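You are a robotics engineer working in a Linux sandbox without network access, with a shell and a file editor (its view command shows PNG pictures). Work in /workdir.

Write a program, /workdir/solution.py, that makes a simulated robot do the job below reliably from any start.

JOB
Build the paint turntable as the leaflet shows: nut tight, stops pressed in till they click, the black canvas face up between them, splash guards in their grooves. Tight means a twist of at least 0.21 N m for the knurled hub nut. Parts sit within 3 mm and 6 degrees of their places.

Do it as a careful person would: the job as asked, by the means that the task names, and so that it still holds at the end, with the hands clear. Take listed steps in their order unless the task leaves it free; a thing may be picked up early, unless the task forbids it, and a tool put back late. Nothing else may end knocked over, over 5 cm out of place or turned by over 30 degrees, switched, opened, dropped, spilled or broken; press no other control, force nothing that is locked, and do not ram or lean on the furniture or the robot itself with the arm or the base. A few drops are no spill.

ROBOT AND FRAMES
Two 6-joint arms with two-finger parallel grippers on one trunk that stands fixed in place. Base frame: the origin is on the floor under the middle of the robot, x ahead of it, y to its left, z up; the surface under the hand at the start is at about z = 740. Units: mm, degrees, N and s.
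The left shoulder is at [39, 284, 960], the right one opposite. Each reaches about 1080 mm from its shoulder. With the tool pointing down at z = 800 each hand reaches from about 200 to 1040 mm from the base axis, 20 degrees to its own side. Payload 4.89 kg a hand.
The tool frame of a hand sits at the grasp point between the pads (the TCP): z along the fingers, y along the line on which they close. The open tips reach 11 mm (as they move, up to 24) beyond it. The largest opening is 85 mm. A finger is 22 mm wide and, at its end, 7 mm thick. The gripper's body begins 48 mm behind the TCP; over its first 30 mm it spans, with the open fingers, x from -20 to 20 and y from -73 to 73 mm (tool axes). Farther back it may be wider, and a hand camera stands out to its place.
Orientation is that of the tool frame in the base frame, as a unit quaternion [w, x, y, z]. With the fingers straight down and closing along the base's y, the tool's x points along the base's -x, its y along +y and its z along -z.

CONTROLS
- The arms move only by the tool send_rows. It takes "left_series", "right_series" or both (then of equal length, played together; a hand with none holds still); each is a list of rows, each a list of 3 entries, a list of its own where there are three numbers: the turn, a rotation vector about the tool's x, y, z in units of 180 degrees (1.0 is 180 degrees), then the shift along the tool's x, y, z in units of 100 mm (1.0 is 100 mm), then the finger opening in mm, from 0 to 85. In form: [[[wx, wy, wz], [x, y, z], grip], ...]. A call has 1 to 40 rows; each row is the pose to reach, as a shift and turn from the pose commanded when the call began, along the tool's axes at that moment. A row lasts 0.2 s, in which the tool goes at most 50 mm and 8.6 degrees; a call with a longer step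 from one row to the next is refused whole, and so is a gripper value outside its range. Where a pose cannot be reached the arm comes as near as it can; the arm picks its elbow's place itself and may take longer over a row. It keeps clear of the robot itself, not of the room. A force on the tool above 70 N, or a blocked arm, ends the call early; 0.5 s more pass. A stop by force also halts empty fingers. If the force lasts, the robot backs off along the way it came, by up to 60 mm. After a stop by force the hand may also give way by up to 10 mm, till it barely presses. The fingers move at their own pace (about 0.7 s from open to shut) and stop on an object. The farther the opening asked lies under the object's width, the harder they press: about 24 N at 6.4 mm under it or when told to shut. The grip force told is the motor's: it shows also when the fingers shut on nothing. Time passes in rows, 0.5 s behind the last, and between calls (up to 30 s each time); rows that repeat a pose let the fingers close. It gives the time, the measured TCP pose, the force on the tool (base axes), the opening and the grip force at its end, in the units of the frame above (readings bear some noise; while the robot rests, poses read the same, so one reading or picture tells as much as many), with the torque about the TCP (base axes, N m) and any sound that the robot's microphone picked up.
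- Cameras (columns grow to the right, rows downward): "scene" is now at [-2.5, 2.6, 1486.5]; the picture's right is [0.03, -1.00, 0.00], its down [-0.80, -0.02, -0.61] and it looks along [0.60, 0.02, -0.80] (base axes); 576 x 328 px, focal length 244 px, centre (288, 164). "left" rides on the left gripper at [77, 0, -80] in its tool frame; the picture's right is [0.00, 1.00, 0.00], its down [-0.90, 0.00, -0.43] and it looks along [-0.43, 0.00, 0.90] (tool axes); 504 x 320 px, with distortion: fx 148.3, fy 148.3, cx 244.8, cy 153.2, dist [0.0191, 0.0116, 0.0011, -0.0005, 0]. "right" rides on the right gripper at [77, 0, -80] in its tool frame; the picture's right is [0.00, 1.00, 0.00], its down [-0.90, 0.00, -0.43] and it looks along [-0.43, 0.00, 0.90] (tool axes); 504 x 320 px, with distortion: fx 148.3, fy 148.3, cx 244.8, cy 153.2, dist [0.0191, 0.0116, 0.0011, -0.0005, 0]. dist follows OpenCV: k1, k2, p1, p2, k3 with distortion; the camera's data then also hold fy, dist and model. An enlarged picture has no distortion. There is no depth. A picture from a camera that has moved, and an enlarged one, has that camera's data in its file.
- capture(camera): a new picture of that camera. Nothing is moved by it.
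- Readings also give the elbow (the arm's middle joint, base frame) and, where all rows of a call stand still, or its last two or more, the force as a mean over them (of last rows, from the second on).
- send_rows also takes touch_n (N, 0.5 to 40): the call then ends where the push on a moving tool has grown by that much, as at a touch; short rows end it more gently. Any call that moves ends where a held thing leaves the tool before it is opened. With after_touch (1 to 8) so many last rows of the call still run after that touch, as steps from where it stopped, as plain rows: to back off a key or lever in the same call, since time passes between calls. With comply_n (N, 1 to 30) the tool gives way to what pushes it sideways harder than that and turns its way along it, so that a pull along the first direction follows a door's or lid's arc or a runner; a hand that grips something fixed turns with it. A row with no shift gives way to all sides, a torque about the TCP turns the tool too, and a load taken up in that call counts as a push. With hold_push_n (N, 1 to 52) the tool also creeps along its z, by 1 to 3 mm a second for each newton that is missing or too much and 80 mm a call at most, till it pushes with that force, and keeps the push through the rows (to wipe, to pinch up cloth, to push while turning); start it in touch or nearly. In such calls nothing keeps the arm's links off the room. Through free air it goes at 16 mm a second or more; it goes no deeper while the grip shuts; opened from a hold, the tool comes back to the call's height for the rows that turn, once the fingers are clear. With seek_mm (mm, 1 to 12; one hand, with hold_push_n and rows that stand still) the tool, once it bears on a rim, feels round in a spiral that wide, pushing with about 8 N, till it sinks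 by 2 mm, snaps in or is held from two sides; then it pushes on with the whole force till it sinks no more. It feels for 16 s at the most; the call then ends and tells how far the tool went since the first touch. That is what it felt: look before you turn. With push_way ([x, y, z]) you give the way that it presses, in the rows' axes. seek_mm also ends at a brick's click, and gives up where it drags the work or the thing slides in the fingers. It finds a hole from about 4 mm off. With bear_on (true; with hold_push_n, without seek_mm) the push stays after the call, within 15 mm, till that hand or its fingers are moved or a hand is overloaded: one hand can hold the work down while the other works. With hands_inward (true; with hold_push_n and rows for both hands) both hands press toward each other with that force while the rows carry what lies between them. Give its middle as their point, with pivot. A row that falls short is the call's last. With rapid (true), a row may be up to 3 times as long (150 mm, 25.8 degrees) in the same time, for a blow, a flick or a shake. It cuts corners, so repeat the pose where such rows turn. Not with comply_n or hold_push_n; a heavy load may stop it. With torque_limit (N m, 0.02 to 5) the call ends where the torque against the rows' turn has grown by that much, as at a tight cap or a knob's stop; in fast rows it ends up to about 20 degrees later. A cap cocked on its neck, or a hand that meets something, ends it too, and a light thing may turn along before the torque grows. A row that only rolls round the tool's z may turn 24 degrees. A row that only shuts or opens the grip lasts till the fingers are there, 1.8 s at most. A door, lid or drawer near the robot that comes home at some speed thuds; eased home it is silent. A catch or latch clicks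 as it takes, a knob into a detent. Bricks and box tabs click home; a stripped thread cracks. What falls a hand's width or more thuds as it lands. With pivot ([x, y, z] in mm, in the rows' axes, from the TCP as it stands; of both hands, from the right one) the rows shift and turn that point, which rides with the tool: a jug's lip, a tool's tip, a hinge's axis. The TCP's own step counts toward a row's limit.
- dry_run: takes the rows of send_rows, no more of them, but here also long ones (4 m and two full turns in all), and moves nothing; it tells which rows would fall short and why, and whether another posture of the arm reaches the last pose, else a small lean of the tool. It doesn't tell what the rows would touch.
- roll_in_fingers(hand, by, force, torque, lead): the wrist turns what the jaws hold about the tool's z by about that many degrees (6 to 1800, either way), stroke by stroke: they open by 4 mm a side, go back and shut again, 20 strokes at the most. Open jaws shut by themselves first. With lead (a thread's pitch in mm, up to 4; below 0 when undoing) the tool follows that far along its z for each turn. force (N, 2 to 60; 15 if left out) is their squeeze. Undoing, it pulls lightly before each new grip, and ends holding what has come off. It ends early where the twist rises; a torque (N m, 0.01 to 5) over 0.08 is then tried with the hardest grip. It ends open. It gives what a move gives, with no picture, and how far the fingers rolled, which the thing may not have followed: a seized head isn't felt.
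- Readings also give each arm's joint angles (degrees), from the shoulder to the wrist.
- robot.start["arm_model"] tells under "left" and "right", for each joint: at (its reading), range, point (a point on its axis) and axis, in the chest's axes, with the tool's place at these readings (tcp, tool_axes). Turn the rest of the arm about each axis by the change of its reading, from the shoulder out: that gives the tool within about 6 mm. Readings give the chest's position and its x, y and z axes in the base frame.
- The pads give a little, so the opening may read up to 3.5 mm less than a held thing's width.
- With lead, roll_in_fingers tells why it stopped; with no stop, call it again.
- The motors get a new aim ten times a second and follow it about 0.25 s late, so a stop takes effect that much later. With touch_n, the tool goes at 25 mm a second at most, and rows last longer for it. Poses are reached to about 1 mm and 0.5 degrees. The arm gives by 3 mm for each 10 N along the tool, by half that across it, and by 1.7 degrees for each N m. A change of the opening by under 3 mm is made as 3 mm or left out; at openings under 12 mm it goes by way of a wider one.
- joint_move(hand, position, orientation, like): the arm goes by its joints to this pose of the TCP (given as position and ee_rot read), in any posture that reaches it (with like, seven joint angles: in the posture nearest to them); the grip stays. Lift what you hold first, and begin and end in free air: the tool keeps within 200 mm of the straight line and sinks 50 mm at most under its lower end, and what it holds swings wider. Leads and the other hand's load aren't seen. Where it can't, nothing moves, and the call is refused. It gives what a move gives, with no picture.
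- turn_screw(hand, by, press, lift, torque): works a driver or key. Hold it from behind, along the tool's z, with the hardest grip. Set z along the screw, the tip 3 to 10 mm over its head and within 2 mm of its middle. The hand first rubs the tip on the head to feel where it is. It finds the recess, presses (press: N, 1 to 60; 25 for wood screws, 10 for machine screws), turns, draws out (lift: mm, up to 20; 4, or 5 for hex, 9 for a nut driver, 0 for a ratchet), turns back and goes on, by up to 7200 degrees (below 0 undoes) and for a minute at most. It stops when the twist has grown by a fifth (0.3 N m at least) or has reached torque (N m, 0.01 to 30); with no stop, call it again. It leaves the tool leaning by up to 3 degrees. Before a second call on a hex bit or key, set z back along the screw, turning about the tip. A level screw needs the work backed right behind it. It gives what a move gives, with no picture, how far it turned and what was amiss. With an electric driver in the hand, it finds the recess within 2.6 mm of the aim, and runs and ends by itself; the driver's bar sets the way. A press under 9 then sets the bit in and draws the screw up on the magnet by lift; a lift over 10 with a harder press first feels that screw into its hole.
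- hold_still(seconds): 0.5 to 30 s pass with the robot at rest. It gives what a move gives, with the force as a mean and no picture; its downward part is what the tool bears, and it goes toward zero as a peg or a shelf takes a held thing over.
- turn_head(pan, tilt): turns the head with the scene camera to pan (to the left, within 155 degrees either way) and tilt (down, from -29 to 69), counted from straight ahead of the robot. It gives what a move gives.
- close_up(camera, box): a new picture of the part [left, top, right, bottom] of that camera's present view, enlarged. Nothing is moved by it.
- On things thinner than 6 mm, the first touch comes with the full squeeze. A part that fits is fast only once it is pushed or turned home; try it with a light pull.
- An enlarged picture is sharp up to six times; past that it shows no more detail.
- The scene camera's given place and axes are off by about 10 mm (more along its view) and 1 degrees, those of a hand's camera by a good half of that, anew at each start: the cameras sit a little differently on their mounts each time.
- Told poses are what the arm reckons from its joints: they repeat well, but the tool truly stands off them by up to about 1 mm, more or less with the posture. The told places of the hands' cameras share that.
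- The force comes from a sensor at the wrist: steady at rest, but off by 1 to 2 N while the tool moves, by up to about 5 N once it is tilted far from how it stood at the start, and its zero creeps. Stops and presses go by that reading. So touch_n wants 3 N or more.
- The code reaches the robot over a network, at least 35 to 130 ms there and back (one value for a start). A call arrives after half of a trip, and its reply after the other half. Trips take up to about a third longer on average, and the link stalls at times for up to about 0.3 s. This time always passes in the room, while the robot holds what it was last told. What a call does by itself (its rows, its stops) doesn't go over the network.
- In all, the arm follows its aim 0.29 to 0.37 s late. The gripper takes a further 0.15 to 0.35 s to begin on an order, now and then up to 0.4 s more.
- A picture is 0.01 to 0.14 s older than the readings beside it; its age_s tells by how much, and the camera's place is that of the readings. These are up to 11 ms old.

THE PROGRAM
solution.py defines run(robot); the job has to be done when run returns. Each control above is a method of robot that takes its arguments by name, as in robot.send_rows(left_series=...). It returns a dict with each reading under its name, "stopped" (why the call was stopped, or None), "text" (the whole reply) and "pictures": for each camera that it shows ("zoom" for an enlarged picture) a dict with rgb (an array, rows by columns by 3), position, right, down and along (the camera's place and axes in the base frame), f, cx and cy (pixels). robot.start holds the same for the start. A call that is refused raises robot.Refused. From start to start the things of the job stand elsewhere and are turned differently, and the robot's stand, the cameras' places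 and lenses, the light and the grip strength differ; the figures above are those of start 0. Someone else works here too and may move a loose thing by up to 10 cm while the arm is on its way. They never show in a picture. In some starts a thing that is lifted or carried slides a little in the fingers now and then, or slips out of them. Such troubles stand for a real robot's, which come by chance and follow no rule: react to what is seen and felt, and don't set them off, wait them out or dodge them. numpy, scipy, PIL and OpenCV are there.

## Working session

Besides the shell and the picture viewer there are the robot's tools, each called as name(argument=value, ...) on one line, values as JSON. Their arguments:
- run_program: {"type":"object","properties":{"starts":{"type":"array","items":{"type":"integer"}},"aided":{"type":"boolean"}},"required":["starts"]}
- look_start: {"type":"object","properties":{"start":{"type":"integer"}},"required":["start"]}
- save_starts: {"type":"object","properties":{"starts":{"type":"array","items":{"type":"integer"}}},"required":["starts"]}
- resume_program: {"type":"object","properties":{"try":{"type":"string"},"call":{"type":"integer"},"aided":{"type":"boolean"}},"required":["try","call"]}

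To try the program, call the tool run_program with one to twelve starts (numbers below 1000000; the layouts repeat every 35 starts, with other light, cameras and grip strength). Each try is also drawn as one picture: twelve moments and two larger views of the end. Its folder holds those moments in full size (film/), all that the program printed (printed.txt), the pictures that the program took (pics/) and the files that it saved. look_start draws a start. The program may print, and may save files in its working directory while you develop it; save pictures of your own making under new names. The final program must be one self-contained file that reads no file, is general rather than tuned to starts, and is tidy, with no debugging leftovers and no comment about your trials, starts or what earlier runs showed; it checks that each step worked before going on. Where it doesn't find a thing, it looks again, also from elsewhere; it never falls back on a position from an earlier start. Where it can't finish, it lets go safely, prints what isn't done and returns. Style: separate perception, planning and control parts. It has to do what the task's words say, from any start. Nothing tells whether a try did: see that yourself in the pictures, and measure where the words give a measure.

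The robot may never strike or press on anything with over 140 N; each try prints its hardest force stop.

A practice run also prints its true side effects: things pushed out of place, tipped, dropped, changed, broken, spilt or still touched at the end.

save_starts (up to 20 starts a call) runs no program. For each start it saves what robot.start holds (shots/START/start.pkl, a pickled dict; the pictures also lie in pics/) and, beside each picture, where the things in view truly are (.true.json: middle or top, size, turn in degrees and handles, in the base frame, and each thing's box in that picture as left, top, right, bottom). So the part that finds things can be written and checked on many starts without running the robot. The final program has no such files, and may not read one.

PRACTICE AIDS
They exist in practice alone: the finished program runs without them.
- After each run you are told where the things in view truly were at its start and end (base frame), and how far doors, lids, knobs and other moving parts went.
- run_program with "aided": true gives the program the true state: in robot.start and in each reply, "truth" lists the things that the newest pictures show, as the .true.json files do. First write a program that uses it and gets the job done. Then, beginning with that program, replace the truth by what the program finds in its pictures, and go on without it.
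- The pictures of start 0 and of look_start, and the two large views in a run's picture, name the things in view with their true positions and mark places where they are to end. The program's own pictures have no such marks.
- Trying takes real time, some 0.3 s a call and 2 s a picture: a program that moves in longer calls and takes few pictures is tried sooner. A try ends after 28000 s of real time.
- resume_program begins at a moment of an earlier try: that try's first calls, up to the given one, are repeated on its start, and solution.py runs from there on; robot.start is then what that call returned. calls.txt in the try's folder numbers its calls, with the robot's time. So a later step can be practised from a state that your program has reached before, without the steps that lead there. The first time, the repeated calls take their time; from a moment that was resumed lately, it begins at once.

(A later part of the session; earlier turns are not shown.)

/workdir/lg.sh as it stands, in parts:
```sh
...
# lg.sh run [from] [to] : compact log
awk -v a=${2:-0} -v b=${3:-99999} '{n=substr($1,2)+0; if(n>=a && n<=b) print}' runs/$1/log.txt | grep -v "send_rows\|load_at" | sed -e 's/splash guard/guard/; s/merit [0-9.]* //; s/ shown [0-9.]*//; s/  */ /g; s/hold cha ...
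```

```bash
cd /workdir; cat src/i_carry.py
```

```text
# ======================================================================================
# Control: taking things and setting them on their seats
# ======================================================================================

# offsets tried when a thing does not go in: along its x and y, and about its z
NUDGES = [vec(0, 0, 0), vec(0, 0, 1), vec(0, 0, -1), vec(0, 1, 0), vec(0, -1, 0), vec(1, 0, 0), vec(-1, 0, 0),
          vec(0, 0, 0)]
# offsets along a thing's x and y at which a snug seat is felt for, the likeliest first
PROBES = sorted(itertools.product((0, 1, -1, 2, -2), (0, 1.1, -1.1, 2.2, -2.2)), key=lambda o: math.hypot(1.4 * o[0], o[1]))[:21]
CRAMPED = 4.5


class Lost(Setback):
    """A thing is not where it was believed to be."""


class Cramped(Missing):
    """No hand can get at a thing, or with it to its seat."""


class Carrier:
    """Moves single things, checking each stage."""

    def __init__(self, rig, lookout):
        self.rig, self.lookout, self.bench = rig, lookout, rig.bench

    def spaces(self, thing):
        return [self.rig.space_alone(hand, [thing]) for hand in self.rig.hands.values()]

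    def plans(self, thing, seat):
        """Where the thing goes next on the way to its seat, and the ways to get it there, the best first."""
        spaces, usual = self.spaces(thing), GRASPS[thing.shape]
        for goal in next_seats(self.bench, thing, seat):
            plans = grasp_plans(spaces, thing, goal, usual) if thing.pose.tilt < ASKEW else []
            plans = plans or grasp_plans(spaces, thing, goal, usual + AWKWARD_GRASPS.get(thing.shape, []))
            if plans:
                return goal, plans
        return seat, []

    def hardship(self, thing, seat):
        return min((plan.cost for plan in self.plans(thing, seat)[1]), default=math.inf)

    def mount(self, thing, seat):
        """Gets a thing onto its seat, beginning anew after a setback."""
        missed = []
        for _ in range(10):
            hand, goal, plan = self.reach_for(thing, seat, missed)
            try:
                self.carry(hand, thing, plan, goal)
            except Lost as setback:
                missed.append(thing.pose @ plan.grasp.tool)
                print(f"{thing.shape.name}: {setback}")
            except Slipped as setback:
                print(f"{thing.shape.name}: {setback}")
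            if goal is seat and self.is_seated(hand, thing, seat):
                thing.parent = seat.parent
                return
            self.lookout.find_again(hand, thing)
        raise Missing(f"the {thing.shape.name} cannot be mounted")

    def carry(self, hand, thing, plan, seat):
        """Takes a thing to its seat, or back if it does not go in."""
        turns = turns_at(0, 0, range(0, 360, thing.shape.period or 15))
        origin = Seat(Thing(thing.shape, thing.pose), turns, LIFT_FREE.get(thing.shape, 0.0) + 6, slack=6.0)
        self.take(hand, thing, plan.grasp)
        try:
            self.set_down(hand, plan.grasp, seat, plan.place)
        except Setback:
            if hand.load:
                self.set_down(hand, plan.grasp, origin, origin.parent.pose)
            raise

    def is_seated(self, hand, thing, seat):
        """Looks whether a thing that left the hand at or over its seat lies on it."""
        last, thing.pose = thing.pose, seat.nearest(thing.pose)
        if np.linalg.norm(flat(last.p - thing.pose.p)) < 12 and self.lookout.confirm(self.witness(hand, thing), thing):
            return True
        thing.pose = last
        return False

    def witness(self, hand, thing):
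        """The hand whose camera can see a thing that this hand has hold of."""
        return self.rig.other(hand) if thing.shape is CANVAS else hand

    def reach_for(self, thing, seat, missed):
        """Brings a hand before the thing, by the best plan that has a free path and has not missed it before."""
        def misses(plan):
            return sum(np.all(tool.gap(thing.pose @ plan.grasp.tool) < vec(4, 10)) for tool in missed)

        for _ in range(3 if thing.shape in (ORANGE_BAR, GREEN_BAR) else 0):
            if self.hardship(thing, seat) < CRAMPED:
                break
            self.draw_nearer(thing)
        goal, plans = self.plans(thing, seat)
        for plan in sorted(plans, key=lambda plan: plan.cost + 2 * misses(plan)):
            hand = self.rig.hands[plan.side]
            try:
                self.rig.give_room(hand)
                hand.grip = plan.grasp.wide
                self.rig.travel(hand, thing.pose @ plan.grasp.tool.shifted(plan.grasp.back))
                return hand, goal, plan
            except NoWay:
                continue
        raise Cramped(f"no hand can get at the {thing.shape.name}")

    def draw_nearer(self, bar):
        """Draws a bar over the table, with shut fingertips on its end, to where there is more room."""
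        for side, tool, way in drag_plans(self.spaces(bar), bar)[:30]:
            hand, in_bar = self.rig.hands[side], bar.pose.inv() @ tool
            try:
                self.rig.give_room(hand)
                hand.grip = 0.0
                self.rig.travel(hand, tool.raised(35))
            except NoWay:
                continue
            if self.lookout.update(hand, bar):
                tool = bar.pose @ in_bar
                hand.go(tool.raised(35))
                if hand.feel(tool.raised(-4), 3.0, 2.0):
                    pressed = hand.pose.raised(-1.8)
                    hand.go(pressed, pressed.shifted(way), step=8)
                    bar.pose = bar.pose.shifted(way)
                hand.go(hand.pose.raised(35), step=12)
            if not self.lookout.update(hand, bar, reach=30, turn=30):
                self.lookout.find_again(hand, bar)
            return

    def take(self, hand, thing, grasp):
        """From before a thing: looks at it, takes hold of it and lifts it free."""
        if self.witness(hand, thing) is hand and not self.lookout.update(hand, thing, reach=12):
            raise Lost("it is not where it was seen")
        tool, space = thing.pose @ grasp.tool, self.rig.space(hand, [thing])
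        before, path = tool.shifted(thing.pose.R @ grasp.back), way_out(space, thing, grasp)
        if not path or space.line_cost([tool, before], gripper_balls(grasp.wide), -2.0) == math.inf:
            raise Setback("there is no room for the fingers")
        hand.settle(before, 1.5, 1.0)
        if grasp.is_pinch:
            hand.settle(tool.raised(8))
            short = hand.feel(tool.raised(-5), 4.0, 1.0)
            if not short:
                hand.settle(tool)
            if short < 6.5:
                hand.seize(thing, grasp)
        elif hand.feel(tool, 5.0) < 2.0:
            hand.settle(tool, 1.0, 0.6)
            hand.seize(thing, grasp)
        if not hand.load:
            hand.jaws(grasp.wide)
            hand.go(before, step=12)
            raise Lost("the fingers did not get round it")
        hand.go(*path, step=8 if thing.shape is CANVAS else 14)

    def reachable(self, hand, seat, place):
        """The seat's place as planned or, if the thing sits so in the fingers that this is out of reach, another."""
        space, shape = self.rig.space_alone(hand), hand.load.shape

        def cost(pose):
            tool = pose @ hand.hold.inv()
            way = [tool.raised(drop_height(shape, pose, tool, hand.width)), tool.raised(seat.entry + 12)]
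            return space.line_cost(way, gripper_balls(round(hand.width)), -3.0)

        place = seat.nearest(place)
        return place if cost(place) < math.inf else next(iter(cheapest(seat.places(), cost)), place)

    def aim(self, hand, seat, place):
        """Brings the held thing just over its seat, as both are seen now; gives the seat's place."""
        def over_seat(clearance):
            return self.reachable(hand, seat, place).raised(seat.entry + clearance) @ hand.hold.inv()

        self.rig.give_room(hand)
        for _ in range(3):
            if seat.marks is None:
                break
            marks = seat.parent.pose(seat.marks)
            self.rig.move_to_see(hand, poses_around(over_seat(22)), marks + 0.5 * EZ)
            if self.lookout.update(hand, seat.parent, seat.marks, turn=seat.turn):
                break
            self.lookout.find_base(hand)
        else:
            raise Setback(f"the {seat.parent.shape.name} is not to be seen")
        for _ in range(2):
            self.rig.travel(hand, over_seat(12 if seat.marks is None else 6))
            self.lookout.measure_load(hand)
            if hand.pose.gap(over_seat(6))[1] < 4:
                break
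            hand.go(hand.pose.raised(15), step=12)
        return self.reachable(hand, seat, place)

    def set_down(self, hand, grasp, seat, place):
        """Lowers the held thing onto its seat, lets go and draws back."""
        thing = hand.load
        for nudge in NUDGES:
            place = self.aim(hand, seat, place)
            aimed = place @ upright(*nudge[:2], 0, nudge[2] * min(1.5, 50 / thing.shape.radius))
            if self.lower(hand, aimed, seat):
                hand.let_go(grasp.release)
                thing.pose = place
                hand.go(hand.pose.shifted(place.R @ grasp.back), step=14)
                return
            hand.go(aimed.raised(seat.entry + 12) @ hand.hold.inv(), step=12)
        raise Setback(f"the {thing.shape.name} does not go onto its seat")

    def lower(self, hand, place, seat):
        """Lowers the held thing, slowly where it enters its seat and where it lands; tells whether it got there."""
        tool, start = place @ hand.hold.inv(), seat.entry + 1.5
        drop = drop_height(hand.load.shape, place, tool, hand.width)
        hand.settle(tool.raised(max(seat.entry, drop) + 3))
        if seat.is_snug:
            found = hand.find_entry([tool.shifted(place.R @ vec(*offset, seat.entry)) for offset in PROBES])
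            if not found:
                return False
            tool, start = found.at_height(tool.p[2]), seat.entry - 7
        heights, end = [max(start, drop)], drop or -2.5
        while heights[-1] > end:
            heights.append(max(end, heights[-1] - (4.5 if 8 < heights[-1] < seat.entry - 7 else 1.5)))
        return hand.thread_down(tool, heights, drop + seat.slack, 7.0 if seat.is_snug else 3.5)
```

```bash
cd /workdir; cat src/j_job.py; cat dev_tail.py; cat x_exp2.py
```

```text
# ======================================================================================
# The job, step by step as the leaflet shows it
# ======================================================================================

NUT_TWIST, STOP_PUSHES = 0.3, (27.0, 38.0)


class Job:
    def __init__(self, robot):
        self.rig = Rig(robot)
        self.bench, self.lookout = self.rig.bench, Lookout(self.rig)
        self.carrier = Carrier(self.rig, self.lookout)
        self.left, self.right = self.rig.hands["left"], self.rig.hands["right"]
        self.clicks = collections.Counter()

    def steps(self):
        return [("find the kit", self.survey), ("lay the first washer on the base", self.first_washer),
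                ("put on the thrust bearing", self.bearing), ("put on the hub", self.hub),
                ("lay in the orange arm", self.orange_arm), ("lay the green arm across it", self.green_arm),
                ("lay on the second washer", self.second_washer), ("put on the nut", self.nut),
                ("tighten the nut", self.tighten_nut), ("put in the stops", self.stops),
                ("press the stops home", self.press_stops), ("lay in the canvas", self.canvas),
                ("square the cross to the base", self.square_cross), ("put in the splash guards", self.guards)]

    def the(self, shape):
        return self.bench.all(shape)[0]

    def loose(self, shape):
        """One of this kind that is not mounted yet."""
        return min((t for t in self.bench.all(shape) if not t.parent), key=lambda t: t.pose.p[1] - t.pose.p[0])

    def mounted(self, shape):
        return sum(thing.parent is not None for thing in self.bench.all(shape))

    def bars(self):
        return [self.the(ORANGE_BAR), self.the(GREEN_BAR)]

    def see_cross(self, hand):
        self.rig.give_room(hand)
        self.lookout.update_cross(hand)

    def survey(self):
        for hand in (self.right, self.left):
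            hand.go(hand.pose.at_height(max(PARKED[hand.side].p[2], hand.pose.p[2])))
            hand.sweep([solve_joints(hand.side, PARKED[hand.side])], 44, 7.8)
        self.lookout.overview()
        self.lookout.calibrate(self.left)
        self.lookout.measure_leaflet(self.left)
        self.lookout.calibrate(self.right)
        self.rig.give_room(self.left)
        self.lookout.take_stock(self.left)

    def mount(self, shape, seat):
        """Mounts a part of this kind; if the cross leaves no room for that, turns the cross first."""
        thing = self.loose(shape)
        try:
            self.carrier.mount(thing, seat)
        except Cramped:
            if not self.the(GREEN_BAR).parent:
                raise
            self.see_cross(self.left)
            self.turn_for(thing, seat)
            self.carrier.mount(thing, seat)

    def on_spindle(self, shape, poses):
        self.mount(shape, Seat(self.bench.base, poses, SPINDLE_TOP - poses[0].p[2], SPINDLE_TIP, 0.3))

    def on_stud(self, shape, parent, poses, marks, turn):
        entry = self.the(HUB).pose.p[2] + STUD_TOP - (parent.pose @ poses[0]).p[2]
        self.mount(shape, Seat(parent, poses, entry, marks, turn))

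    def first_washer(self):
        self.on_spindle(WASHER, turns_at(0, PLATE_TOP))

    def bearing(self):
        self.on_spindle(BEARING, turns_at(0, PLATE_TOP + WASHER.height))

    def hub(self):
        self.on_spindle(HUB, turns_at(0, PLATE_TOP + WASHER.height + BEARING.height, QUARTERS))

    def orange_arm(self):
        self.on_stud(ORANGE_BAR, self.the(HUB), turns_at(0, HUB_DECK, QUARTERS), LUG_MARKS, 8)

    def green_arm(self):
        self.on_stud(GREEN_BAR, self.the(ORANGE_BAR), turns_at(0, 0, (90, 270)), NOTCH_MARKS, 8)

    def second_washer(self):
        self.on_stud(WASHER, self.the(HUB), turns_at(0, HUB_DECK + BAR_HEIGHT), STUD_TIP, 0.3)

    def nut(self):
        self.on_stud(NUT, self.the(HUB), turns_at(0, STUD_TOP - 8), STUD_TIP, 0.3)

    def straddle_bar(self, hand, options, opening):
        """Puts the fingers on either side of a bar's end, at the first of some tool poses to which there is a way."""
        self.rig.give_room(hand)
        hand.grip = opening
        for tool in options:
            try:
                self.rig.travel(hand, tool.raised(40))
            except NoWay:
                continue
            if hand.feel(tool, 4.0, 3.0) > 3:
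                hand.go(tool.raised(40))
                raise Setback("the fingers did not get round the cross arm")
            return tool
        raise Setback("there is no way to the cross arm")

    def over_nut(self):
        return tips_at(self.the(NUT).pose(3.5 * EZ), tool_down(EZ), 46)

    def tighten_nut(self):
        """The left hand keeps the cross from turning while the right one runs the nut down."""
        holder, turner = self.left, self.right
        self.see_cross(holder)
        space = self.rig.space(holder, other_at=self.over_nut())
        holds = [straddle(end, 85, lean, 32) for end in bar_ends(self.bars()) for lean in (45, 55, 35)]
        self.straddle_bar(holder, cheapest(holds, lambda t: space.line_cost([t, t.raised(40)], gripper_balls(32))), 32)
        try:
            self.run_nut_down(turner)
        finally:
            self.rig.park(turner)
            holder.go(holder.pose.raised(40))

    def run_nut_down(self, hand):
        nut, tight = self.the(NUT), self.the(HUB).pose.p[2] + HUB_DECK + BAR_HEIGHT + WASHER.height
        hand.grip = 46.0
        self.rig.travel(hand, self.over_nut().raised(40))
        if not self.lookout.update(hand, nut):
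            raise Setback("the nut is not to be seen")
        tool = self.over_nut()
        hand.settle(tool.raised(40))
        try:
            if hand.feel(tool, 5.0) > 2:
                raise Setback("the fingers did not get round the nut")
            is_tight = hand.screw(nut.pose.p[2] - tight, NUT_PITCH, NUT_TWIST)
            nut.pose = nut.pose.at_height(tight if is_tight else max(tight, nut.pose.p[2] + hand.pose.p[2] - tool.p[2]))
        finally:
            hand.go(hand.pose.raised(40), tool.raised(40))
        if not is_tight or not self.lookout.confirm(hand, nut):
            raise Setback("the nut did not come tight")

    def stops(self):
        """A peg that misses its hole tips the cross till nearly the same depth, so these seats allow little slack."""
        self.see_cross(self.left)
        for bar, x in list(itertools.product(self.bars(), (STOP_CIRCLE, -STOP_CIRCLE)))[self.mounted(STOP):]:
            self.mount(STOP, Seat(bar, turns_at(x, BAR_HEIGHT + 1), 9, ring(10, BAR_HEIGHT, x)[::4, :3], 1.0, 0.3))

    def cross_turned(self, angle, plan):
        """What a planner gives if the cross were turned by an angle."""
        hub = self.the(HUB)
        pose = hub.pose
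        self.bench.move(hub, pose.turned(angle * EZ))
        result = plan()
        self.bench.move(hub, pose)
        return result

    def turn_cross(self, angle, tolerance):
        """Turns the cross by one of its ends."""
        hand, hub = self.left, self.the(HUB)
        goal = hub.pose.yaw + angle
        for _ in range(4):
            angle = wrap(goal - hub.pose.yaw)
            if abs(angle) < tolerance:
                return
            rotor = [t for t in self.bench.things if t.rides_on(hub)]
            space, sweep = self.rig.space_alone(hand, rotor), angle + math.copysign(1.2, angle)

            def arc(tool, count):
                return [tool.turned(a * EZ, hub.pose.p) for a in np.linspace(0, sweep, count)]

            ends = cheapest([straddle(end, 94, 0, 36) for end in bar_ends(self.bars())],
                            lambda tool: space.line_cost(arc(tool, 4), gripper_balls(36)))
            tool = self.straddle_bar(hand, ends, 36)
            hand.jaws(28)
            hand.play(paced(lambda t: tool.turned(t * sweep * EZ, hub.pose.p), 6, 3), touch_n=7.0)
            hand.jaws(36)
            hand.go(hand.pose.raised(45), step=12)
            self.bench.move(hub, hub.pose.turned(angle * EZ))
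            self.lookout.update_cross(hand)
        raise Setback("the cross does not stay as it is turned")

    def turn_for(self, thing, seat):
        """Turns the cross to where it leaves most room for getting a thing to its seat."""
        def cost(angle):
            return self.cross_turned(angle, lambda: self.carrier.hardship(thing, seat)) + abs(angle) / 90

        self.turn_cross(min(range(-45, 45, 15), key=cost), 4)

    def press_stops(self):
        for bar in self.bars():
            if self.clicks[bar] < 2:
                self.press_pair(bar)

    def press_pair(self, bar):
        """Presses the stops of a bar together, one with each hand, so that the cross does not tip."""
        pair = [stop for stop in self.bench.all(STOP) if stop.parent is bar]

        def plan():
            spaces = [self.rig.space_alone(hand) for hand in (self.left, self.right)]
            return pressing_poses(spaces, [stop.pose(STOP.height * EZ) for stop in pair])

        self.see_cross(self.left)
        if plan()[1] is None:
            self.turn_cross(min((45, -45), key=lambda angle: self.cross_turned(angle, plan)[0]), 6)
        tools = plan()[1]
        if tools is None:
            raise Setback("the hands cannot get at two opposite stops")
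        for side, hand in self.rig.hands.items():
            hand.grip = 0.0
            self.rig.travel(hand, tools[side].raised(25))
        for side, hand in self.rig.hands.items():
            stop = min(pair, key=lambda s: s.pose.gap(tools[side])[0])
            seen = self.lookout.sight(hand, stop)
            if not seen:
                raise Setback("a stop is not under the fingers")
            tools[side] = tools[side].shifted(seen.p - stop.pose.p)
        for push in STOP_PUSHES:
            self.clicks[bar] += self.rig.press_both(tools, push)
            if self.clicks[bar] >= 2:
                break
        else:
            print(f"Heard {self.clicks[bar]} of 2 clicks on the {bar.shape.name}, pressing with {push} N.")
        for stop in pair:
            stop.pose = stop.pose.at_height(bar.pose.p[2] + BAR_HEIGHT)

    def canvas(self):
        canvas, hub = self.the(CANVAS), self.the(HUB)
        seat = Seat(hub, turns_at(0, HUB_DECK + BAR_HEIGHT + 10, QUARTERS), 14)
        self.see_cross(self.left)
        pose = next(self.lookout.sights_from_above(self.left, canvas, 235, 20), None)
        if pose:
            canvas.pose = pose
        else:
            self.lookout.find_again(self.left, canvas)
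        self.turn_for(canvas, seat)
        self.see_cross(self.right)
        self.mount(CANVAS, seat)

    def square_cross(self):
        self.turn_cross(wrap(self.bench.base.pose.yaw - self.the(CANVAS).pose.yaw, 90), 2.5)

    def guards(self):
        for side in QUARTERS[self.mounted(GUARD):]:
            frame = upright(0, 0, 0, side)
            grooves = frame(np.vstack([ring(4, POST_TOP, GROOVE, y)[::4, :3] for y in (114, -114)]))
            poses = [frame @ pose for pose in turns_at(GROOVE, PLATE_TOP, (90, 270))]
            self.mount(GUARD, Seat(self.bench.base, poses, POST_TOP - PLATE_TOP, grooves, 2.0, is_snug=True))

    def perform(self, name, step):
        """Does a step, taking it up again after a setback."""
        for tries_left in (3, 2, 1, 0):
            try:
                return step()
            except Setback as setback:
                if not tries_left or self.left.load or self.right.load:
                    raise
                print(f"Again: {name}, as {setback}.")

    def withdraw(self):
        """Sets down whatever a hand still holds and takes both hands away."""
        for hand in (self.left, self.right):
            try:
                if hand.load:
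                    hand.feel(hand.pose.raised(TABLE_Z - 3 - hand.load.pose.p[2]), 4.0)
                    hand.let_go(min(85.0, hand.width + 12))
                    hand.go(hand.pose.shifted(-50 * hand.pose.R[:, 2]), step=14)
                if self.bench.leaflet:
                    self.rig.park(hand)
            except Setback as setback:
                print(f"The {hand.side} hand stays where it is: {setback}.")


def run(robot):
    job = Job(robot)
    steps = job.steps()
    try:
        while steps:
            job.perform(*steps[0])
            steps.pop(0)
    except (Missing, Setback) as reason:
        print(f"Stopped, as {reason}. Not done: {'; '.join(name for name, _ in steps)}.")
    job.withdraw()


# ---------------------------------------------------------------- development wrapper
import json, time, traceback
np.set_printoptions(precision=2, suppress=True, linewidth=200)
_LOG = open('log.txt', 'w'); _S = dict(n=RESUME['n'] if RESUME else 0, t=0, truth=[], pics=0)
SHAPES = {s.name: s for s in (BASE, HUB, LEAFLET, ORANGE_BAR, GREEN_BAR, WASHER, BEARING, NUT, STOP, CANVAS, GUARD)}
TRUE = {'base': 'turntable base', 'hub': 'turntable hub', 'stop': 'canvas stop', 'canvas': 'primed canvas'}
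def log(*a):
    _LOG.write('[%d %.0fs] ' % (_S['n'], _S['t']) + ' '.join(str(x) for x in a) + '\n'); _LOG.flush()
_print = print
def print(*a): _print('[%d]' % _S['n'], *a); log('PRINT', *a)
def vs_truth(shape, pose):
    zs = shape.edges[:, 2]; c = pose((0, 0, (zs.max() + (-10 if shape is STOP else 0)) / 2))
    T = [t for t in _S['truth'] if TRUE.get(shape.name, shape.name) in t['name'] and 'centre' in t]
    if not T: return ''
    t = min(T, key=lambda t: np.linalg.norm(c - t['centre']))
    return ' | err %s yaw %.1f truetilt %s' % ((c - t['centre']).round(1), wrap(pose.yaw - t['yaw'], shape.period or 1e-9) if shape.period else 0, t['tilt'])
_call = Link.call
def _call2(self, name, **a):
    _S['n'] += 1
    try: r = _call(self, name, **a)
    except Setback as e: log('REFUSED', name, e); raise
    _S['t'] = r.get('time_s', _S['t'])
    if name in ('close_up', 'capture'): _S['pics'] += 1; _S['truth'] = r.get('truth') or []
    heard = [l for l in r['text'].splitlines() if l.startswith('heard') or 'heard:' in l]
    sides = [s for s in OTHER if s + '_series' in a or a.get('hand') == s]
    if r['stopped'] or heard or name == 'roll_in_fingers' or len(sides) == 2 or 'touch_n' in a:
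        log('  ', name, [(s[0], r[s + '_position'], r[s + '_force'], r[s + '_gripper_width']) for s in sides], (r['stopped'] or '')[:110], heard or '', r.get('fingers rolled', ''))
    return r
Link.call = _call2
def wrap_method(cls, name, after=None, before=None):
    f = getattr(cls, name)
    def g(self, *a, **k):
        b = before(self, *a, **k) if before else None
        r = f(self, *a, **k)
        if after: after(self, r, b, *a, **k)
        return r
    setattr(cls, name, g)
_fits = []
_Fit = Fit.__init__
def _fit2(self, *a): _Fit(self, *a); _fits.append(self); del _fits[:-60]
Fit.__init__ = _fit2
def _bestfit():
    f = max(_fits, key=lambda f: f.support * min(1, 0.3 + f.colour), default=None)
    return 'no fit' if not f else 'merit %.2f sup %.2f col %.2f shown %.2f n %d (%d fits)' % (f.merit, f.support, f.colour, f.shown, f.count, len(_fits))
def _after_sight(self, r, b, hand, thing, *a, **k):
    log('sight', hand.side[0], thing.shape.name, _bestfit(), 'NONE' + vs_truth(thing.shape, thing.pose) if r is None else 'moved %s %.1f' % ((r.p - thing.pose.p)[:2], wrap(r.yaw - thing.pose.yaw)) + vs_truth(thing.shape, r))
wrap_method(Lookout, 'sight', _after_sight, lambda *a, **k: _fits.clear())
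def _before_load(self, hand): _fits.clear(); return hand.hold
def _after_load(self, r, b, hand):
    log('load', hand.side[0], hand.load.shape.name, _bestfit(), 'hold change', hand.hold.p - b.p, rotvec_of(hand.hold.R @ b.R.T), vs_truth(hand.load.shape, hand.load.pose))
wrap_method(Lookout, 'measure_load', _after_load, _before_load)
wrap_method(Lookout, 'calibrate', lambda s, r, b, h: log('cal', h.side, h.mount.p, rotvec_of(h.mount.R), vs_truth(BASE, s.bench.base.pose)))
wrap_method(Lookout, 'find_again', lambda s, r, b, h, t: log('found again', t.shape.name, t.pose.p, vs_truth(t.shape, t.pose)))
wrap_method(Lookout, 'find_base', lambda s, r, b, h: log('found base', s.bench.base.pose.p, vs_truth(BASE, s.bench.base.pose)))
wrap_method(Lookout, 'take_stock', lambda s, r, b, h: log('stock', s.bench.leaflet.pose.p, s.bench.leaflet.pose.yaw, [(t.shape.name[:5], *t.pose.p[:2].round().tolist()) for t in s.bench.things]))
wrap_method(Hand, 'seize', lambda s, r, b, t, g: log('seize', s.side[0], t.shape.name, r, 'width', s.width, 'force', s.reading('grasp_force'), 'tool', s.pose.p, s.pose.R[:, 2]))
wrap_method(Carrier, 'reach_for', lambda s, r, b, t, seat, m: log('plan', t.shape.name, r[2].side, 'cost %.1f' % r[2].cost, 'wide', r[2].grasp.wide, 'pinch' * r[2].grasp.is_pinch, '' if r[1] is seat else 'VIA tilt %.0f' % r[2].place.tilt))
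wrap_method(Carrier, 'lower', lambda s, r, b, h, place, seat: log('lower', r, 'off', h.load.pose.p - place.p))
wrap_method(Hand, 'find_entry', lambda s, r, b, tools: log('entry at probe', r and (tools.index(r), PROBES[tools.index(r)])))
wrap_method(Hand, 'load_at', lambda s, r, b, *p: log('   load_at', r, s.reading('force'), s.reading('torque'), 'z %.1f' % p[-1].p[2], 'off', s.pose.p - p[-1].p))
wrap_method(Carrier, 'draw_nearer', lambda s, r, b, bar: log('dragged', b.p, b.yaw, '->', bar.pose.p, bar.pose.yaw), lambda s, bar: bar.pose)
wrap_method(Rig, 'press_both', lambda s, r, b, *a: log('pressed', r))
import pickle
def _plain(o):
    if isinstance(o, Pose): return ('Pose', o.p, o.R)
    if isinstance(o, Solid): return ('Solid', o.pose.p, o.pose.R, o.half, o.is_round)
    if isinstance(o, Shape): return ('Shape', o.name)
    if isinstance(o, (list, tuple)): return [_plain(x) for x in o]
    return o
_CASES = open('cases.pkl', 'wb'); _views = []
_hl = Lookout.look
def _look2(self, *a): v = _hl(self, *a); _views[:] = [v]; return v
Lookout.look = _look2
def _case(kind, L, hand, thing, guess, **k):
    v = _views[0]
    pickle.dump(dict(kind=kind, n=_S['n'], side=hand.side, shape=thing.shape.name, guess=_plain(guess), tool=_plain(hand.pose), mount=_plain(hand.mount), brightness=v.brightness,
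                     blockers=_plain(v.blockers), others=_plain(L.bench.solids([thing])), truth=_S['truth'], **k), _CASES); _CASES.flush()
wrap_method(Lookout, 'sight', lambda s, r, b, hand, thing, *a, **k: _case('sight', s, hand, thing, thing.pose, args=a, kw=k, result=_plain(r)))
wrap_method(Lookout, 'measure_load', lambda s, r, b, hand: _case('load', s, hand, hand.load, b, result=_plain(hand.load.pose)), lambda s, hand: hand.load.pose)
def _P(p): return [p.p.tolist(), p.R.tolist()]
def dump(job, step):
    b = job.bench; things = [b.base, b.leaflet, *b.things]
    d = dict(n=_S['n'], step=step, things=[[t.shape.name, _P(t.pose), things.index(t.parent) if t.parent in things else None] for t in things],
             holders=[[_P(s.pose), s.half.tolist(), s.is_round] for s in b.holders],
             spots=[p.tolist() for p in b.spots],
             hands={s: dict(mount=_P(h.mount), brightness=h.brightness, grip=h.grip, lens={k: float(h.lens[k]) for k in ('f', 'cx', 'cy')}) for s, h in job.rig.hands.items()},
             readings={k: v for k, v in job.rig.link.readings.items() if k.startswith(('left_', 'right_'))})
    json.dump(d, open('state_%02d.json' % step, 'w'), default=lambda o: np.asarray(o).tolist())
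def restore(robot):
    robot.start = {**RESUME['readings'], **robot.start, 'pictures': {s: dict(h['lens'], rgb=np.zeros((320, 504, 3))) for s, h in RESUME['hands'].items()}}
    job = Job(robot); b = job.bench
    things = [Thing(SHAPES[n], Pose(*p)) for n, p, _ in RESUME['things']]
    for t, (_, _, k) in zip(things, RESUME['things']): t.parent = None if k is None else things[k]
    b.base, b.leaflet, b.things = things[0], things[1], things[2:]
    b.holders = [Solid(Pose(*p), h, r) for p, h, r in RESUME['holders']]
    b.spots = [np.array(p) for p in RESUME.get('spots', [])]
    for s, h in RESUME['hands'].items():
        hand = job.rig.hands[s]; hand.mount, hand.brightness, hand.grip = Pose(*h['mount']), h['brightness'], h['grip']
    return job
_steps = Job.steps
def _steps2(job):
    def wrapped(k, name, f):
        def g():
            if k: dump(job, k)
            log('=== STEP', k, name, 'cpu %.0f' % time.process_time(), 'pics', _S['pics']); f()
        return g
    return [(name, wrapped(k, name, f)) for k, (name, f) in enumerate(_steps(job))][RESUME['step'] if RESUME else 0:LAST + 1]
Job.steps = _steps2
_run, _Job = run, Job
def run(robot):
    global Job
    if RESUME:
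        job = restore(robot); Job = lambda robot: job
    try: _run(robot)
    except Exception: print(traceback.format_exc()[-900:])
    log('END cpu %.0f' % time.process_time(), 'pics', _S['pics'])
def _truths(shape): return [(t['centre'], t['yaw'], t['tilt']) for t in _S['truth'] if TRUE.get(shape.name, shape.name) in t['name'] and 'centre' in t]
def _after_rest(s, r, b, view, thing, near, reach):
    log('resting', thing.shape.name, 'reach', reach, 'cpu %.0f' % (time.process_time() - b), [(p(thing.shape.middle).round().tolist(), round(p.tilt)) for p in r[:3]], '| truth', _truths(thing.shape))
    pickle.dump(dict(kind='rest', n=_S['n'], shape=thing.shape.name, camera=_plain(view.camera), brightness=view.brightness, blockers=_plain(view.blockers), near=near, reach=reach, truth=_S['truth'],
                     things=[(t.shape.name, _plain(t.pose), t is thing) for t in (s.bench.base, s.bench.leaflet, *s.bench.things)], holders=_plain(s.bench.holders), spots=s.bench.spots, result=_plain(r)), _CASES); _CASES.flush()
wrap_method(Lookout, 'resting_poses', _after_rest, lambda *a: time.process_time())

_D = dict(mode=None, calls=0, guard=0)
_sd = Carrier.set_down
def _sd3(self, hand, grasp, seat, place):
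    mode, _D['mode'] = _D['mode'], None; thing = hand.load; b = self.bench
    if mode:
        if mode == 'lean':
            hand.go(hand.pose.shifted(vec(-19, -7, -20)))
        else:
            S = Solids(b.solids([thing])); P = np.array([b.base.pose.p + vec(x, y, 5) for x in range(-260, 261, 20) for y in range(-100, 101, 20)])
            d = S.distances(P).min(axis=0); P = P[d > min(45, d.max() - 3)]; p = P[np.argmin(np.linalg.norm(P - thing.pose.p, axis=1))]
            goal = Pose(p + (25 if mode == 'flat' else 40) * EZ, thing.pose.R)
            self.rig.travel(hand, goal.raised(30) @ hand.hold.inv())
            hand.go((goal if mode == 'flat' else goal.turned(-35 * hand.pose.R[:, 1])) @ hand.hold.inv())
        log('DROP', mode, thing.shape.name, thing.pose.p); hand.let_go(grasp.release); hand.go(hand.pose.raised(25))
        raise Slipped('dropped')
    return _sd(self, hand, grasp, seat, place)
Carrier.set_down = _sd3
_lw = Carrier.lower
def _lw3(self, hand, place, seat):
    if _D.get('err'): place = place @ upright(*_D.pop('err'))
    return _lw(self, hand, place, seat)
Carrier.lower = _lw3
def _exp(job):
    b = job.bench
    def attempt(f, *a):
        try: _pf(job, 'exp', lambda: f(*a))
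        except (Missing, Setback) as e:
            print('FAILED', repr(e))
            if job.left.load or job.right.load: raise
    _mt = job.mount
    def mount(shape, seat):
        if shape is GUARD: _D['err'] = [(0, 0, 0, 0), (0, 2, 0, 0), (1.5, 0, 0, 0), (0, 0, 0, 0.5)][job.mounted(GUARD)]; log('ERR', _D['err'])
        _mt(shape, seat)
    job.mount = mount
    for mode, z in (('flat', PLATE_TOP), ('lean', PLATE_TOP + 2)):
        _D['mode'] = mode; w = job.loose(WASHER); attempt(job.on_spindle, WASHER, turns_at(0, z)); w.parent = b.base
    dump(job, 2)
    s = job.loose(STOP); _D['mode'] = 'tumble'
    attempt(job.carrier.mount, s, Seat(Thing(STOP, s.pose), turns_at(0, 0), 10))
    dump(job, 13)
    attempt(job.guards)
_pf = Job.perform
Job.steps = lambda job: [('survey', job.survey), ('exp', lambda: (dump(job, 1), _exp(job)))]
Job.perform = lambda job, name, step: step()
```

```bash
cd /workdir; grep -n "STEP\|DROP\|FAILED\|ERR" runs/030_start40/log.txt | head -20; sed -n 1,400p runs/030_start40/log.txt | awk '{n=substr($1,2)+0; if(n>=55 && n<=190) print}' | sed -e 's/merit [0-9.]* //; s/ shown [0-9.]*//; s/  */ /g' | cut -c1-230 | head -90
```

```text
8:[57 170s] DROP flat washer [ 886.56 -129.88  770.4 ]
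85:[173 462s] PRINT FAILED Missing('the washer cannot be mounted')
90:[182 490s] DROP lean washer [872.43  11.88 782.69]
120:[230 594s] ERR (0, 0, 0, 0)
312:[458 1081s] ERR (0, 2, 0, 0)
402:[571 1312s] ERR (1.5, 0, 0, 0)
468:[650 1466s] ERR (0, 0, 0, 0.5)
[57 170s] DROP flat washer [ 886.56 -129.88 770.4 ]
[59 172s] PRINT washer: dropped
[61 174s] resting washer reach 280 cpu 4 [([886.0, -130.0, 741.0], 0)] | truth [([891.0, 21.0, 759.0], 180.0, 0), ([884.0, -130.0, 741.0], 180.0, 0)]
[65 186s] resting washer reach 35 cpu 1 [([887.0, -130.0, 741.0], 0)] | truth [([891.0, 21.0, 759.0], 180.0, 0), ([884.0, -130.0, 741.0], 180.0, 0)]
[65 186s] found again washer [ 885.97 -130.04 740. ] | err [ 2. -0. 0.] yaw 0.0 truetilt 0
[66 197s] plan washer right cost 3.2 wide 47 
[67 197s] sight r washer sup 0.97 col 1.00 n 124 (1 fits) moved [0.18 0.11] -0.0 | err [2.1 0.1 0. ] yaw 0.0 truetilt 0
[68 200s] send_rows [('r', [886.5, -130.1, 762.5], [0.4, -1.0, -0.2], 46.8)] 
[69 202s] seize r washer False width 26.3 force 1.1 tool [ 886.9 -129.9 766.1] [-0. 0. -1.]
[71 206s] PRINT washer: the fingers did not get round it
[73 208s] resting washer reach 280 cpu 4 [([886.0, -130.0, 741.0], 0)] | truth [([891.0, 21.0, 759.0], 180.0, 0), ([885.0, -130.0, 741.0], -180.0, 0)]
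[77 219s] resting washer reach 35 cpu 0 [([886.0, -130.0, 741.0], 0)] | truth [([891.0, 21.0, 759.0], 180.0, 0), ([885.0, -130.0, 741.0], -180.0, 0)]
[77 219s] found again washer [ 885.95 -129.85 740. ] | err [0.9 0.1 0. ] yaw 0.0 truetilt 0
[78 227s] plan washer right cost 3.2 wide 47 
[79 227s] sight r washer sup 0.97 col 1.00 n 123 (1 fits) moved [0.35 0.19] 0.0 | err [1.3 0.3 0. ] yaw 0.0 truetilt 0
[80 230s] send_rows [('r', [885.8, -129.4, 762.2], [0.4, -0.6, -0.7], 46.8)] 
[81 232s] seize r washer False width 25.9 force 0.0 tool [ 886.2 -129.3 765.9] [ 0.01 0. -1. ]
[83 236s] PRINT washer: the fingers did not get round it
[85 239s] resting washer reach 280 cpu 4 [([887.0, -132.0, 741.0], 0)] | truth [([891.0, 21.0, 759.0], 180.0, 0), ([885.0, -131.0, 741.0], 180.0, 0)]
[89 251s] resting washer reach 35 cpu 0 [([887.0, -131.0, 741.0], 0)] | truth [([891.0, 21.0, 759.0], 180.0, 0), ([885.0, -131.0, 741.0], 180.0, 0)]
[89 251s] found again washer [ 886.73 -131.1 740. ] | err [ 1.7 -0.1 0. ] yaw 0.0 truetilt 0
[90 261s] plan washer right cost 3.2 wide 47 
[91 261s] sight r washer sup 0.95 col 1.00 n 124 (1 fits) moved [ 0.51 -0.02] -0.0 | err [ 2.2 -0.1 0. ] yaw 0.0 truetilt 0
[92 264s] send_rows [('r', [887.4, -131.2, 762.7], [0.5, -1.2, -0.3], 47.2)] 
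[93 266s] seize r washer False width 26.3 force 0.7 tool [ 887.7 -131.5 766. ] [ 0.01 -0. -1. ]
[95 270s] PRINT washer: the fingers did not get round it
[97 272s] resting washer reach 280 cpu 4 [([887.0, -132.0, 741.0], 0)] | truth [([891.0, 21.0, 759.0], 180.0, 0), ([885.0, -131.0, 741.0], 180.0, 0)]
[101 284s] resting washer reach 35 cpu 0 [([887.0, -131.0, 741.0], 0)] | truth [([891.0, 21.0, 759.0], 180.0, 0), ([885.0, -131.0, 741.0], 180.0, 0)]
[101 284s] found again washer [ 886.83 -130.81 740. ] | err [1.8 0.2 0. ] yaw 0.0 truetilt 0
[102 292s] plan washer right cost 3.2 wide 47 
[103 292s] sight r washer sup 0.97 col 1.00 n 124 (1 fits) moved [0.29 0.48] -0.0 | err [2.1 0.7 0. ] yaw 0.0 truetilt 0
[104 296s] send_rows [('r', [887.4, -130.7, 761.9], [0.5, -1.0, -0.3], 47.2)] 
[105 298s] seize r washer False width 26.3 force 0.4 tool [ 888.1 -130.8 765.9] [ 0.01 -0.01 -1. ]
[107 302s] PRINT washer: the fingers did not get round it
[109 304s] resting washer reach 280 cpu 3 [([888.0, -132.0, 741.0], 0)] | truth [([891.0, 21.0, 759.0], 180.0, 0), ([886.0, -132.0, 741.0], 180.0, 0)]
[113 314s] resting washer reach 35 cpu 0 [([888.0, -132.0, 741.0], 0)] | truth [([891.0, 21.0, 759.0], 180.0, 0), ([886.0, -132.0, 741.0], 180.0, 0)]
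[113 314s] found again washer [ 887.73 -131.68 740. ] | err [1.7 0.3 0. ] yaw 0.0 truetilt 0
[114 325s] plan washer right cost 3.3 wide 47 
[115 325s] sight r washer sup 0.93 col 1.00 n 123 (1 fits) moved [ 0.38 -0.3 ] -0.0 | err [2.1 0. 0. ] yaw 0.0 truetilt 0
[116 328s] send_rows [('r', [888.0, -132.3, 762.5], [0.4, -0.4, 0.1], 46.8)] 
[117 330s] seize r washer False width 26.3 force 0.1 tool [ 888.9 -132.4 765.8] [ 0.01 0. -1. ]
[119 334s] PRINT washer: the fingers did not get round it
[121 336s] resting washer reach 280 cpu 3 [([888.0, -133.0, 741.0], 0)] | truth [([891.0, 21.0, 759.0], 180.0, 0), ([886.0, -132.0, 741.0], 180.0, 0)]
[125 346s] resting washer reach 35 cpu 0 [([888.0, -132.0, 741.0], 0)] | truth [([891.0, 21.0, 759.0], 180.0, 0), ([886.0, -132.0, 741.0], 180.0, 0)]
[125 346s] found again washer [ 887.3 -132.23 740. ] | err [ 1.3 -0.2 0. ] yaw 0.0 truetilt 0
[126 352s] plan washer right cost 3.3 wide 47 
[127 352s] sight r washer sup 0.98 col 1.00 n 124 (1 fits) moved [-0.04 0.47] -0.0 | err [1.3 0.2 0. ] yaw 0.0 truetilt 0
[128 355s] send_rows [('r', [887.3, -132.1, 762.2], [0.9, -0.4, 0.0], 47.2)] 
[129 357s] seize r washer False width 25.9 force 0.0 tool [ 887.8 -131.2 765.9] [ 0.01 0. -1. ]
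[131 361s] PRINT washer: the fingers did not get round it
[133 364s] resting washer reach 280 cpu 4 [([890.0, -134.0, 741.0], 0)] | truth [([891.0, 21.0, 759.0], 180.0, 0), ([888.0, -133.0, 741.0], 179.0, 0)]
[137 374s] resting washer reach 35 cpu 0 [([889.0, -133.0, 741.0], 0)] | truth [([891.0, 21.0, 759.0], 180.0, 0), ([888.0, -133.0, 741.0], 179.0, 0)]
[137 374s] found again washer [ 889.22 -133.42 740. ] | err [ 1.2 -0.4 0. ] yaw 0.0 truetilt 0
[138 382s] plan washer right cost 3.2 wide 47 
[139 382s] sight r washer sup 0.97 col 1.00 n 124 (1 fits) moved [-0.06 0.01] 0.0 | err [ 1.2 -0.4 0. ] yaw 0.0 truetilt 0
[140 385s] send_rows [('r', [889.8, -133.9, 762.5], [0.8, -0.6, -0.4], 46.8)] 
[141 387s] seize r washer False width 25.6 force 0.1 tool [ 889.5 -133.7 766.1] [ 0. -0. -1.]
[143 390s] PRINT washer: the fingers did not get round it
[145 393s] resting washer reach 280 cpu 4 [([889.0, -136.0, 741.0], 0)] | truth [([891.0, 21.0, 759.0], 180.0, 0), ([887.0, -135.0, 741.0], 179.0, 0)]
[149 403s] resting washer reach 35 cpu 0 [([890.0, -135.0, 741.0], 0)] | truth [([891.0, 21.0, 759.0], 180.0, 0), ([887.0, -135.0, 741.0], 179.0, 0)]
[149 403s] found again washer [ 889.08 -135.34 740. ] | err [ 2.1 -0.3 0. ] yaw 0.0 truetilt 0
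[150 412s] plan washer right cost 3.2 wide 47 
[151 412s] sight r washer sup 0.94 col 1.00 n 124 (1 fits) moved [ 0.15 -0.02] -0.0 | err [ 2.2 -0.4 0. ] yaw 0.0 truetilt 0
[152 415s] send_rows [('r', [889.0, -135.7, 761.9], [0.0, -1.3, -0.5], 46.8)] 
[153 416s] seize r washer False width 26.3 force 1.1 tool [ 889.7 -135.6 765.9] [ 0. -0. -1.]
[155 420s] PRINT washer: the fingers did not get round it
[157 423s] resting washer reach 280 cpu 4 [([889.0, -136.0, 741.0], 0)] | truth [([891.0, 21.0, 759.0], 180.0, 0), ([888.0, -135.0, 741.0], 180.0, 0)]
[161 433s] resting washer reach 35 cpu 0 [([890.0, -135.0, 741.0], 0)] | truth [([891.0, 21.0, 759.0], 180.0, 0), ([888.0, -135.0, 741.0], 180.0, 0)]
[161 433s] found again washer [ 888.92 -135.28 740. ] | err [ 0.9 -0.3 0. ] yaw 0.0 truetilt 0
[162 441s] plan washer right cost 3.2 wide 47 
[163 441s] sight r washer sup 0.97 col 1.00 n 123 (1 fits) moved [0.27 0.39] -0.0 | err [1.2 0.1 0. ] yaw 0.0 truetilt 0
[164 444s] send_rows [('r', [889.1, -135.0, 762.0], [-0.5, -1.1, 0.1], 46.8)] 
[165 446s] seize r washer False width 26.3 force 1.2 tool [ 889.8 -134.1 766.1] [ 0.01 0. -1. ]
[167 450s] PRINT washer: the fingers did not get round it
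[169 452s] resting washer reach 280 cpu 3 [([889.0, -135.0, 741.0], 0)] | truth [([891.0, 21.0, 759.0], 180.0, 0), ([887.0, -135.0, 741.0], 180.0, 0)]
[173 462s] resting washer reach 35 cpu 0 [([889.0, -135.0, 741.0], 0)] | truth [([891.0, 21.0, 759.0], 180.0, 0), ([887.0, -135.0, 741.0], 180.0, 0)]
[173 462s] found again washer [ 888.89 -134.82 740. ] | err [1.9 0.2 0. ] yaw 0.0 truetilt 0
[173 462s] PRINT FAILED Missing('the washer cannot be mounted')
[177 481s] plan washer left cost 2.2 wide 47 
[178 481s] sight l washer sup 0.96 col 1.00 n 115 (1 fits) moved [ 0.38 -0.46] -0.0 | err [ 0.1 -1.5 0. ] yaw 0.0 truetilt 0
[179 484s] send_rows [('l', [887.5, 20.9, 776.7], [0.1, -0.1, 0.5], 47.2)] 
[180 486s] seize l washer True width 32.8 force 18.0 tool [887.5 20.9 776.7] [ 0.13 -0.03 -0.99]
[182 490s] DROP lean washer [872.43 11.88 782.69]
[184 492s] PRINT washer: dropped
[186 495s] resting washer reach 280 cpu 9 [([872.0, 13.0, 758.0], 0), ([872.0, 13.0, 759.0], 0)] | truth [([874.0, 13.0, 751.0], -138.0, 38), ([887.0, -135.0, 741.0], 180.0, 0)]
[190 510s] resting washer reach 35 cpu 5 [([874.0, 12.0, 751.0], 37), ([874.0, 12.0, 751.0], 37), ([874.0, 12.0, 751.0], 38)] | truth [([874.0, 13.0, 751.0], -138.0, 38), ([887.0, -135.0, 741.0], 180.0, 0)]
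[190 510s] found again washer [874.59 12.45 750.75] | err [ 0. -0.8 0.5] yaw 0.0 truetilt 38
```

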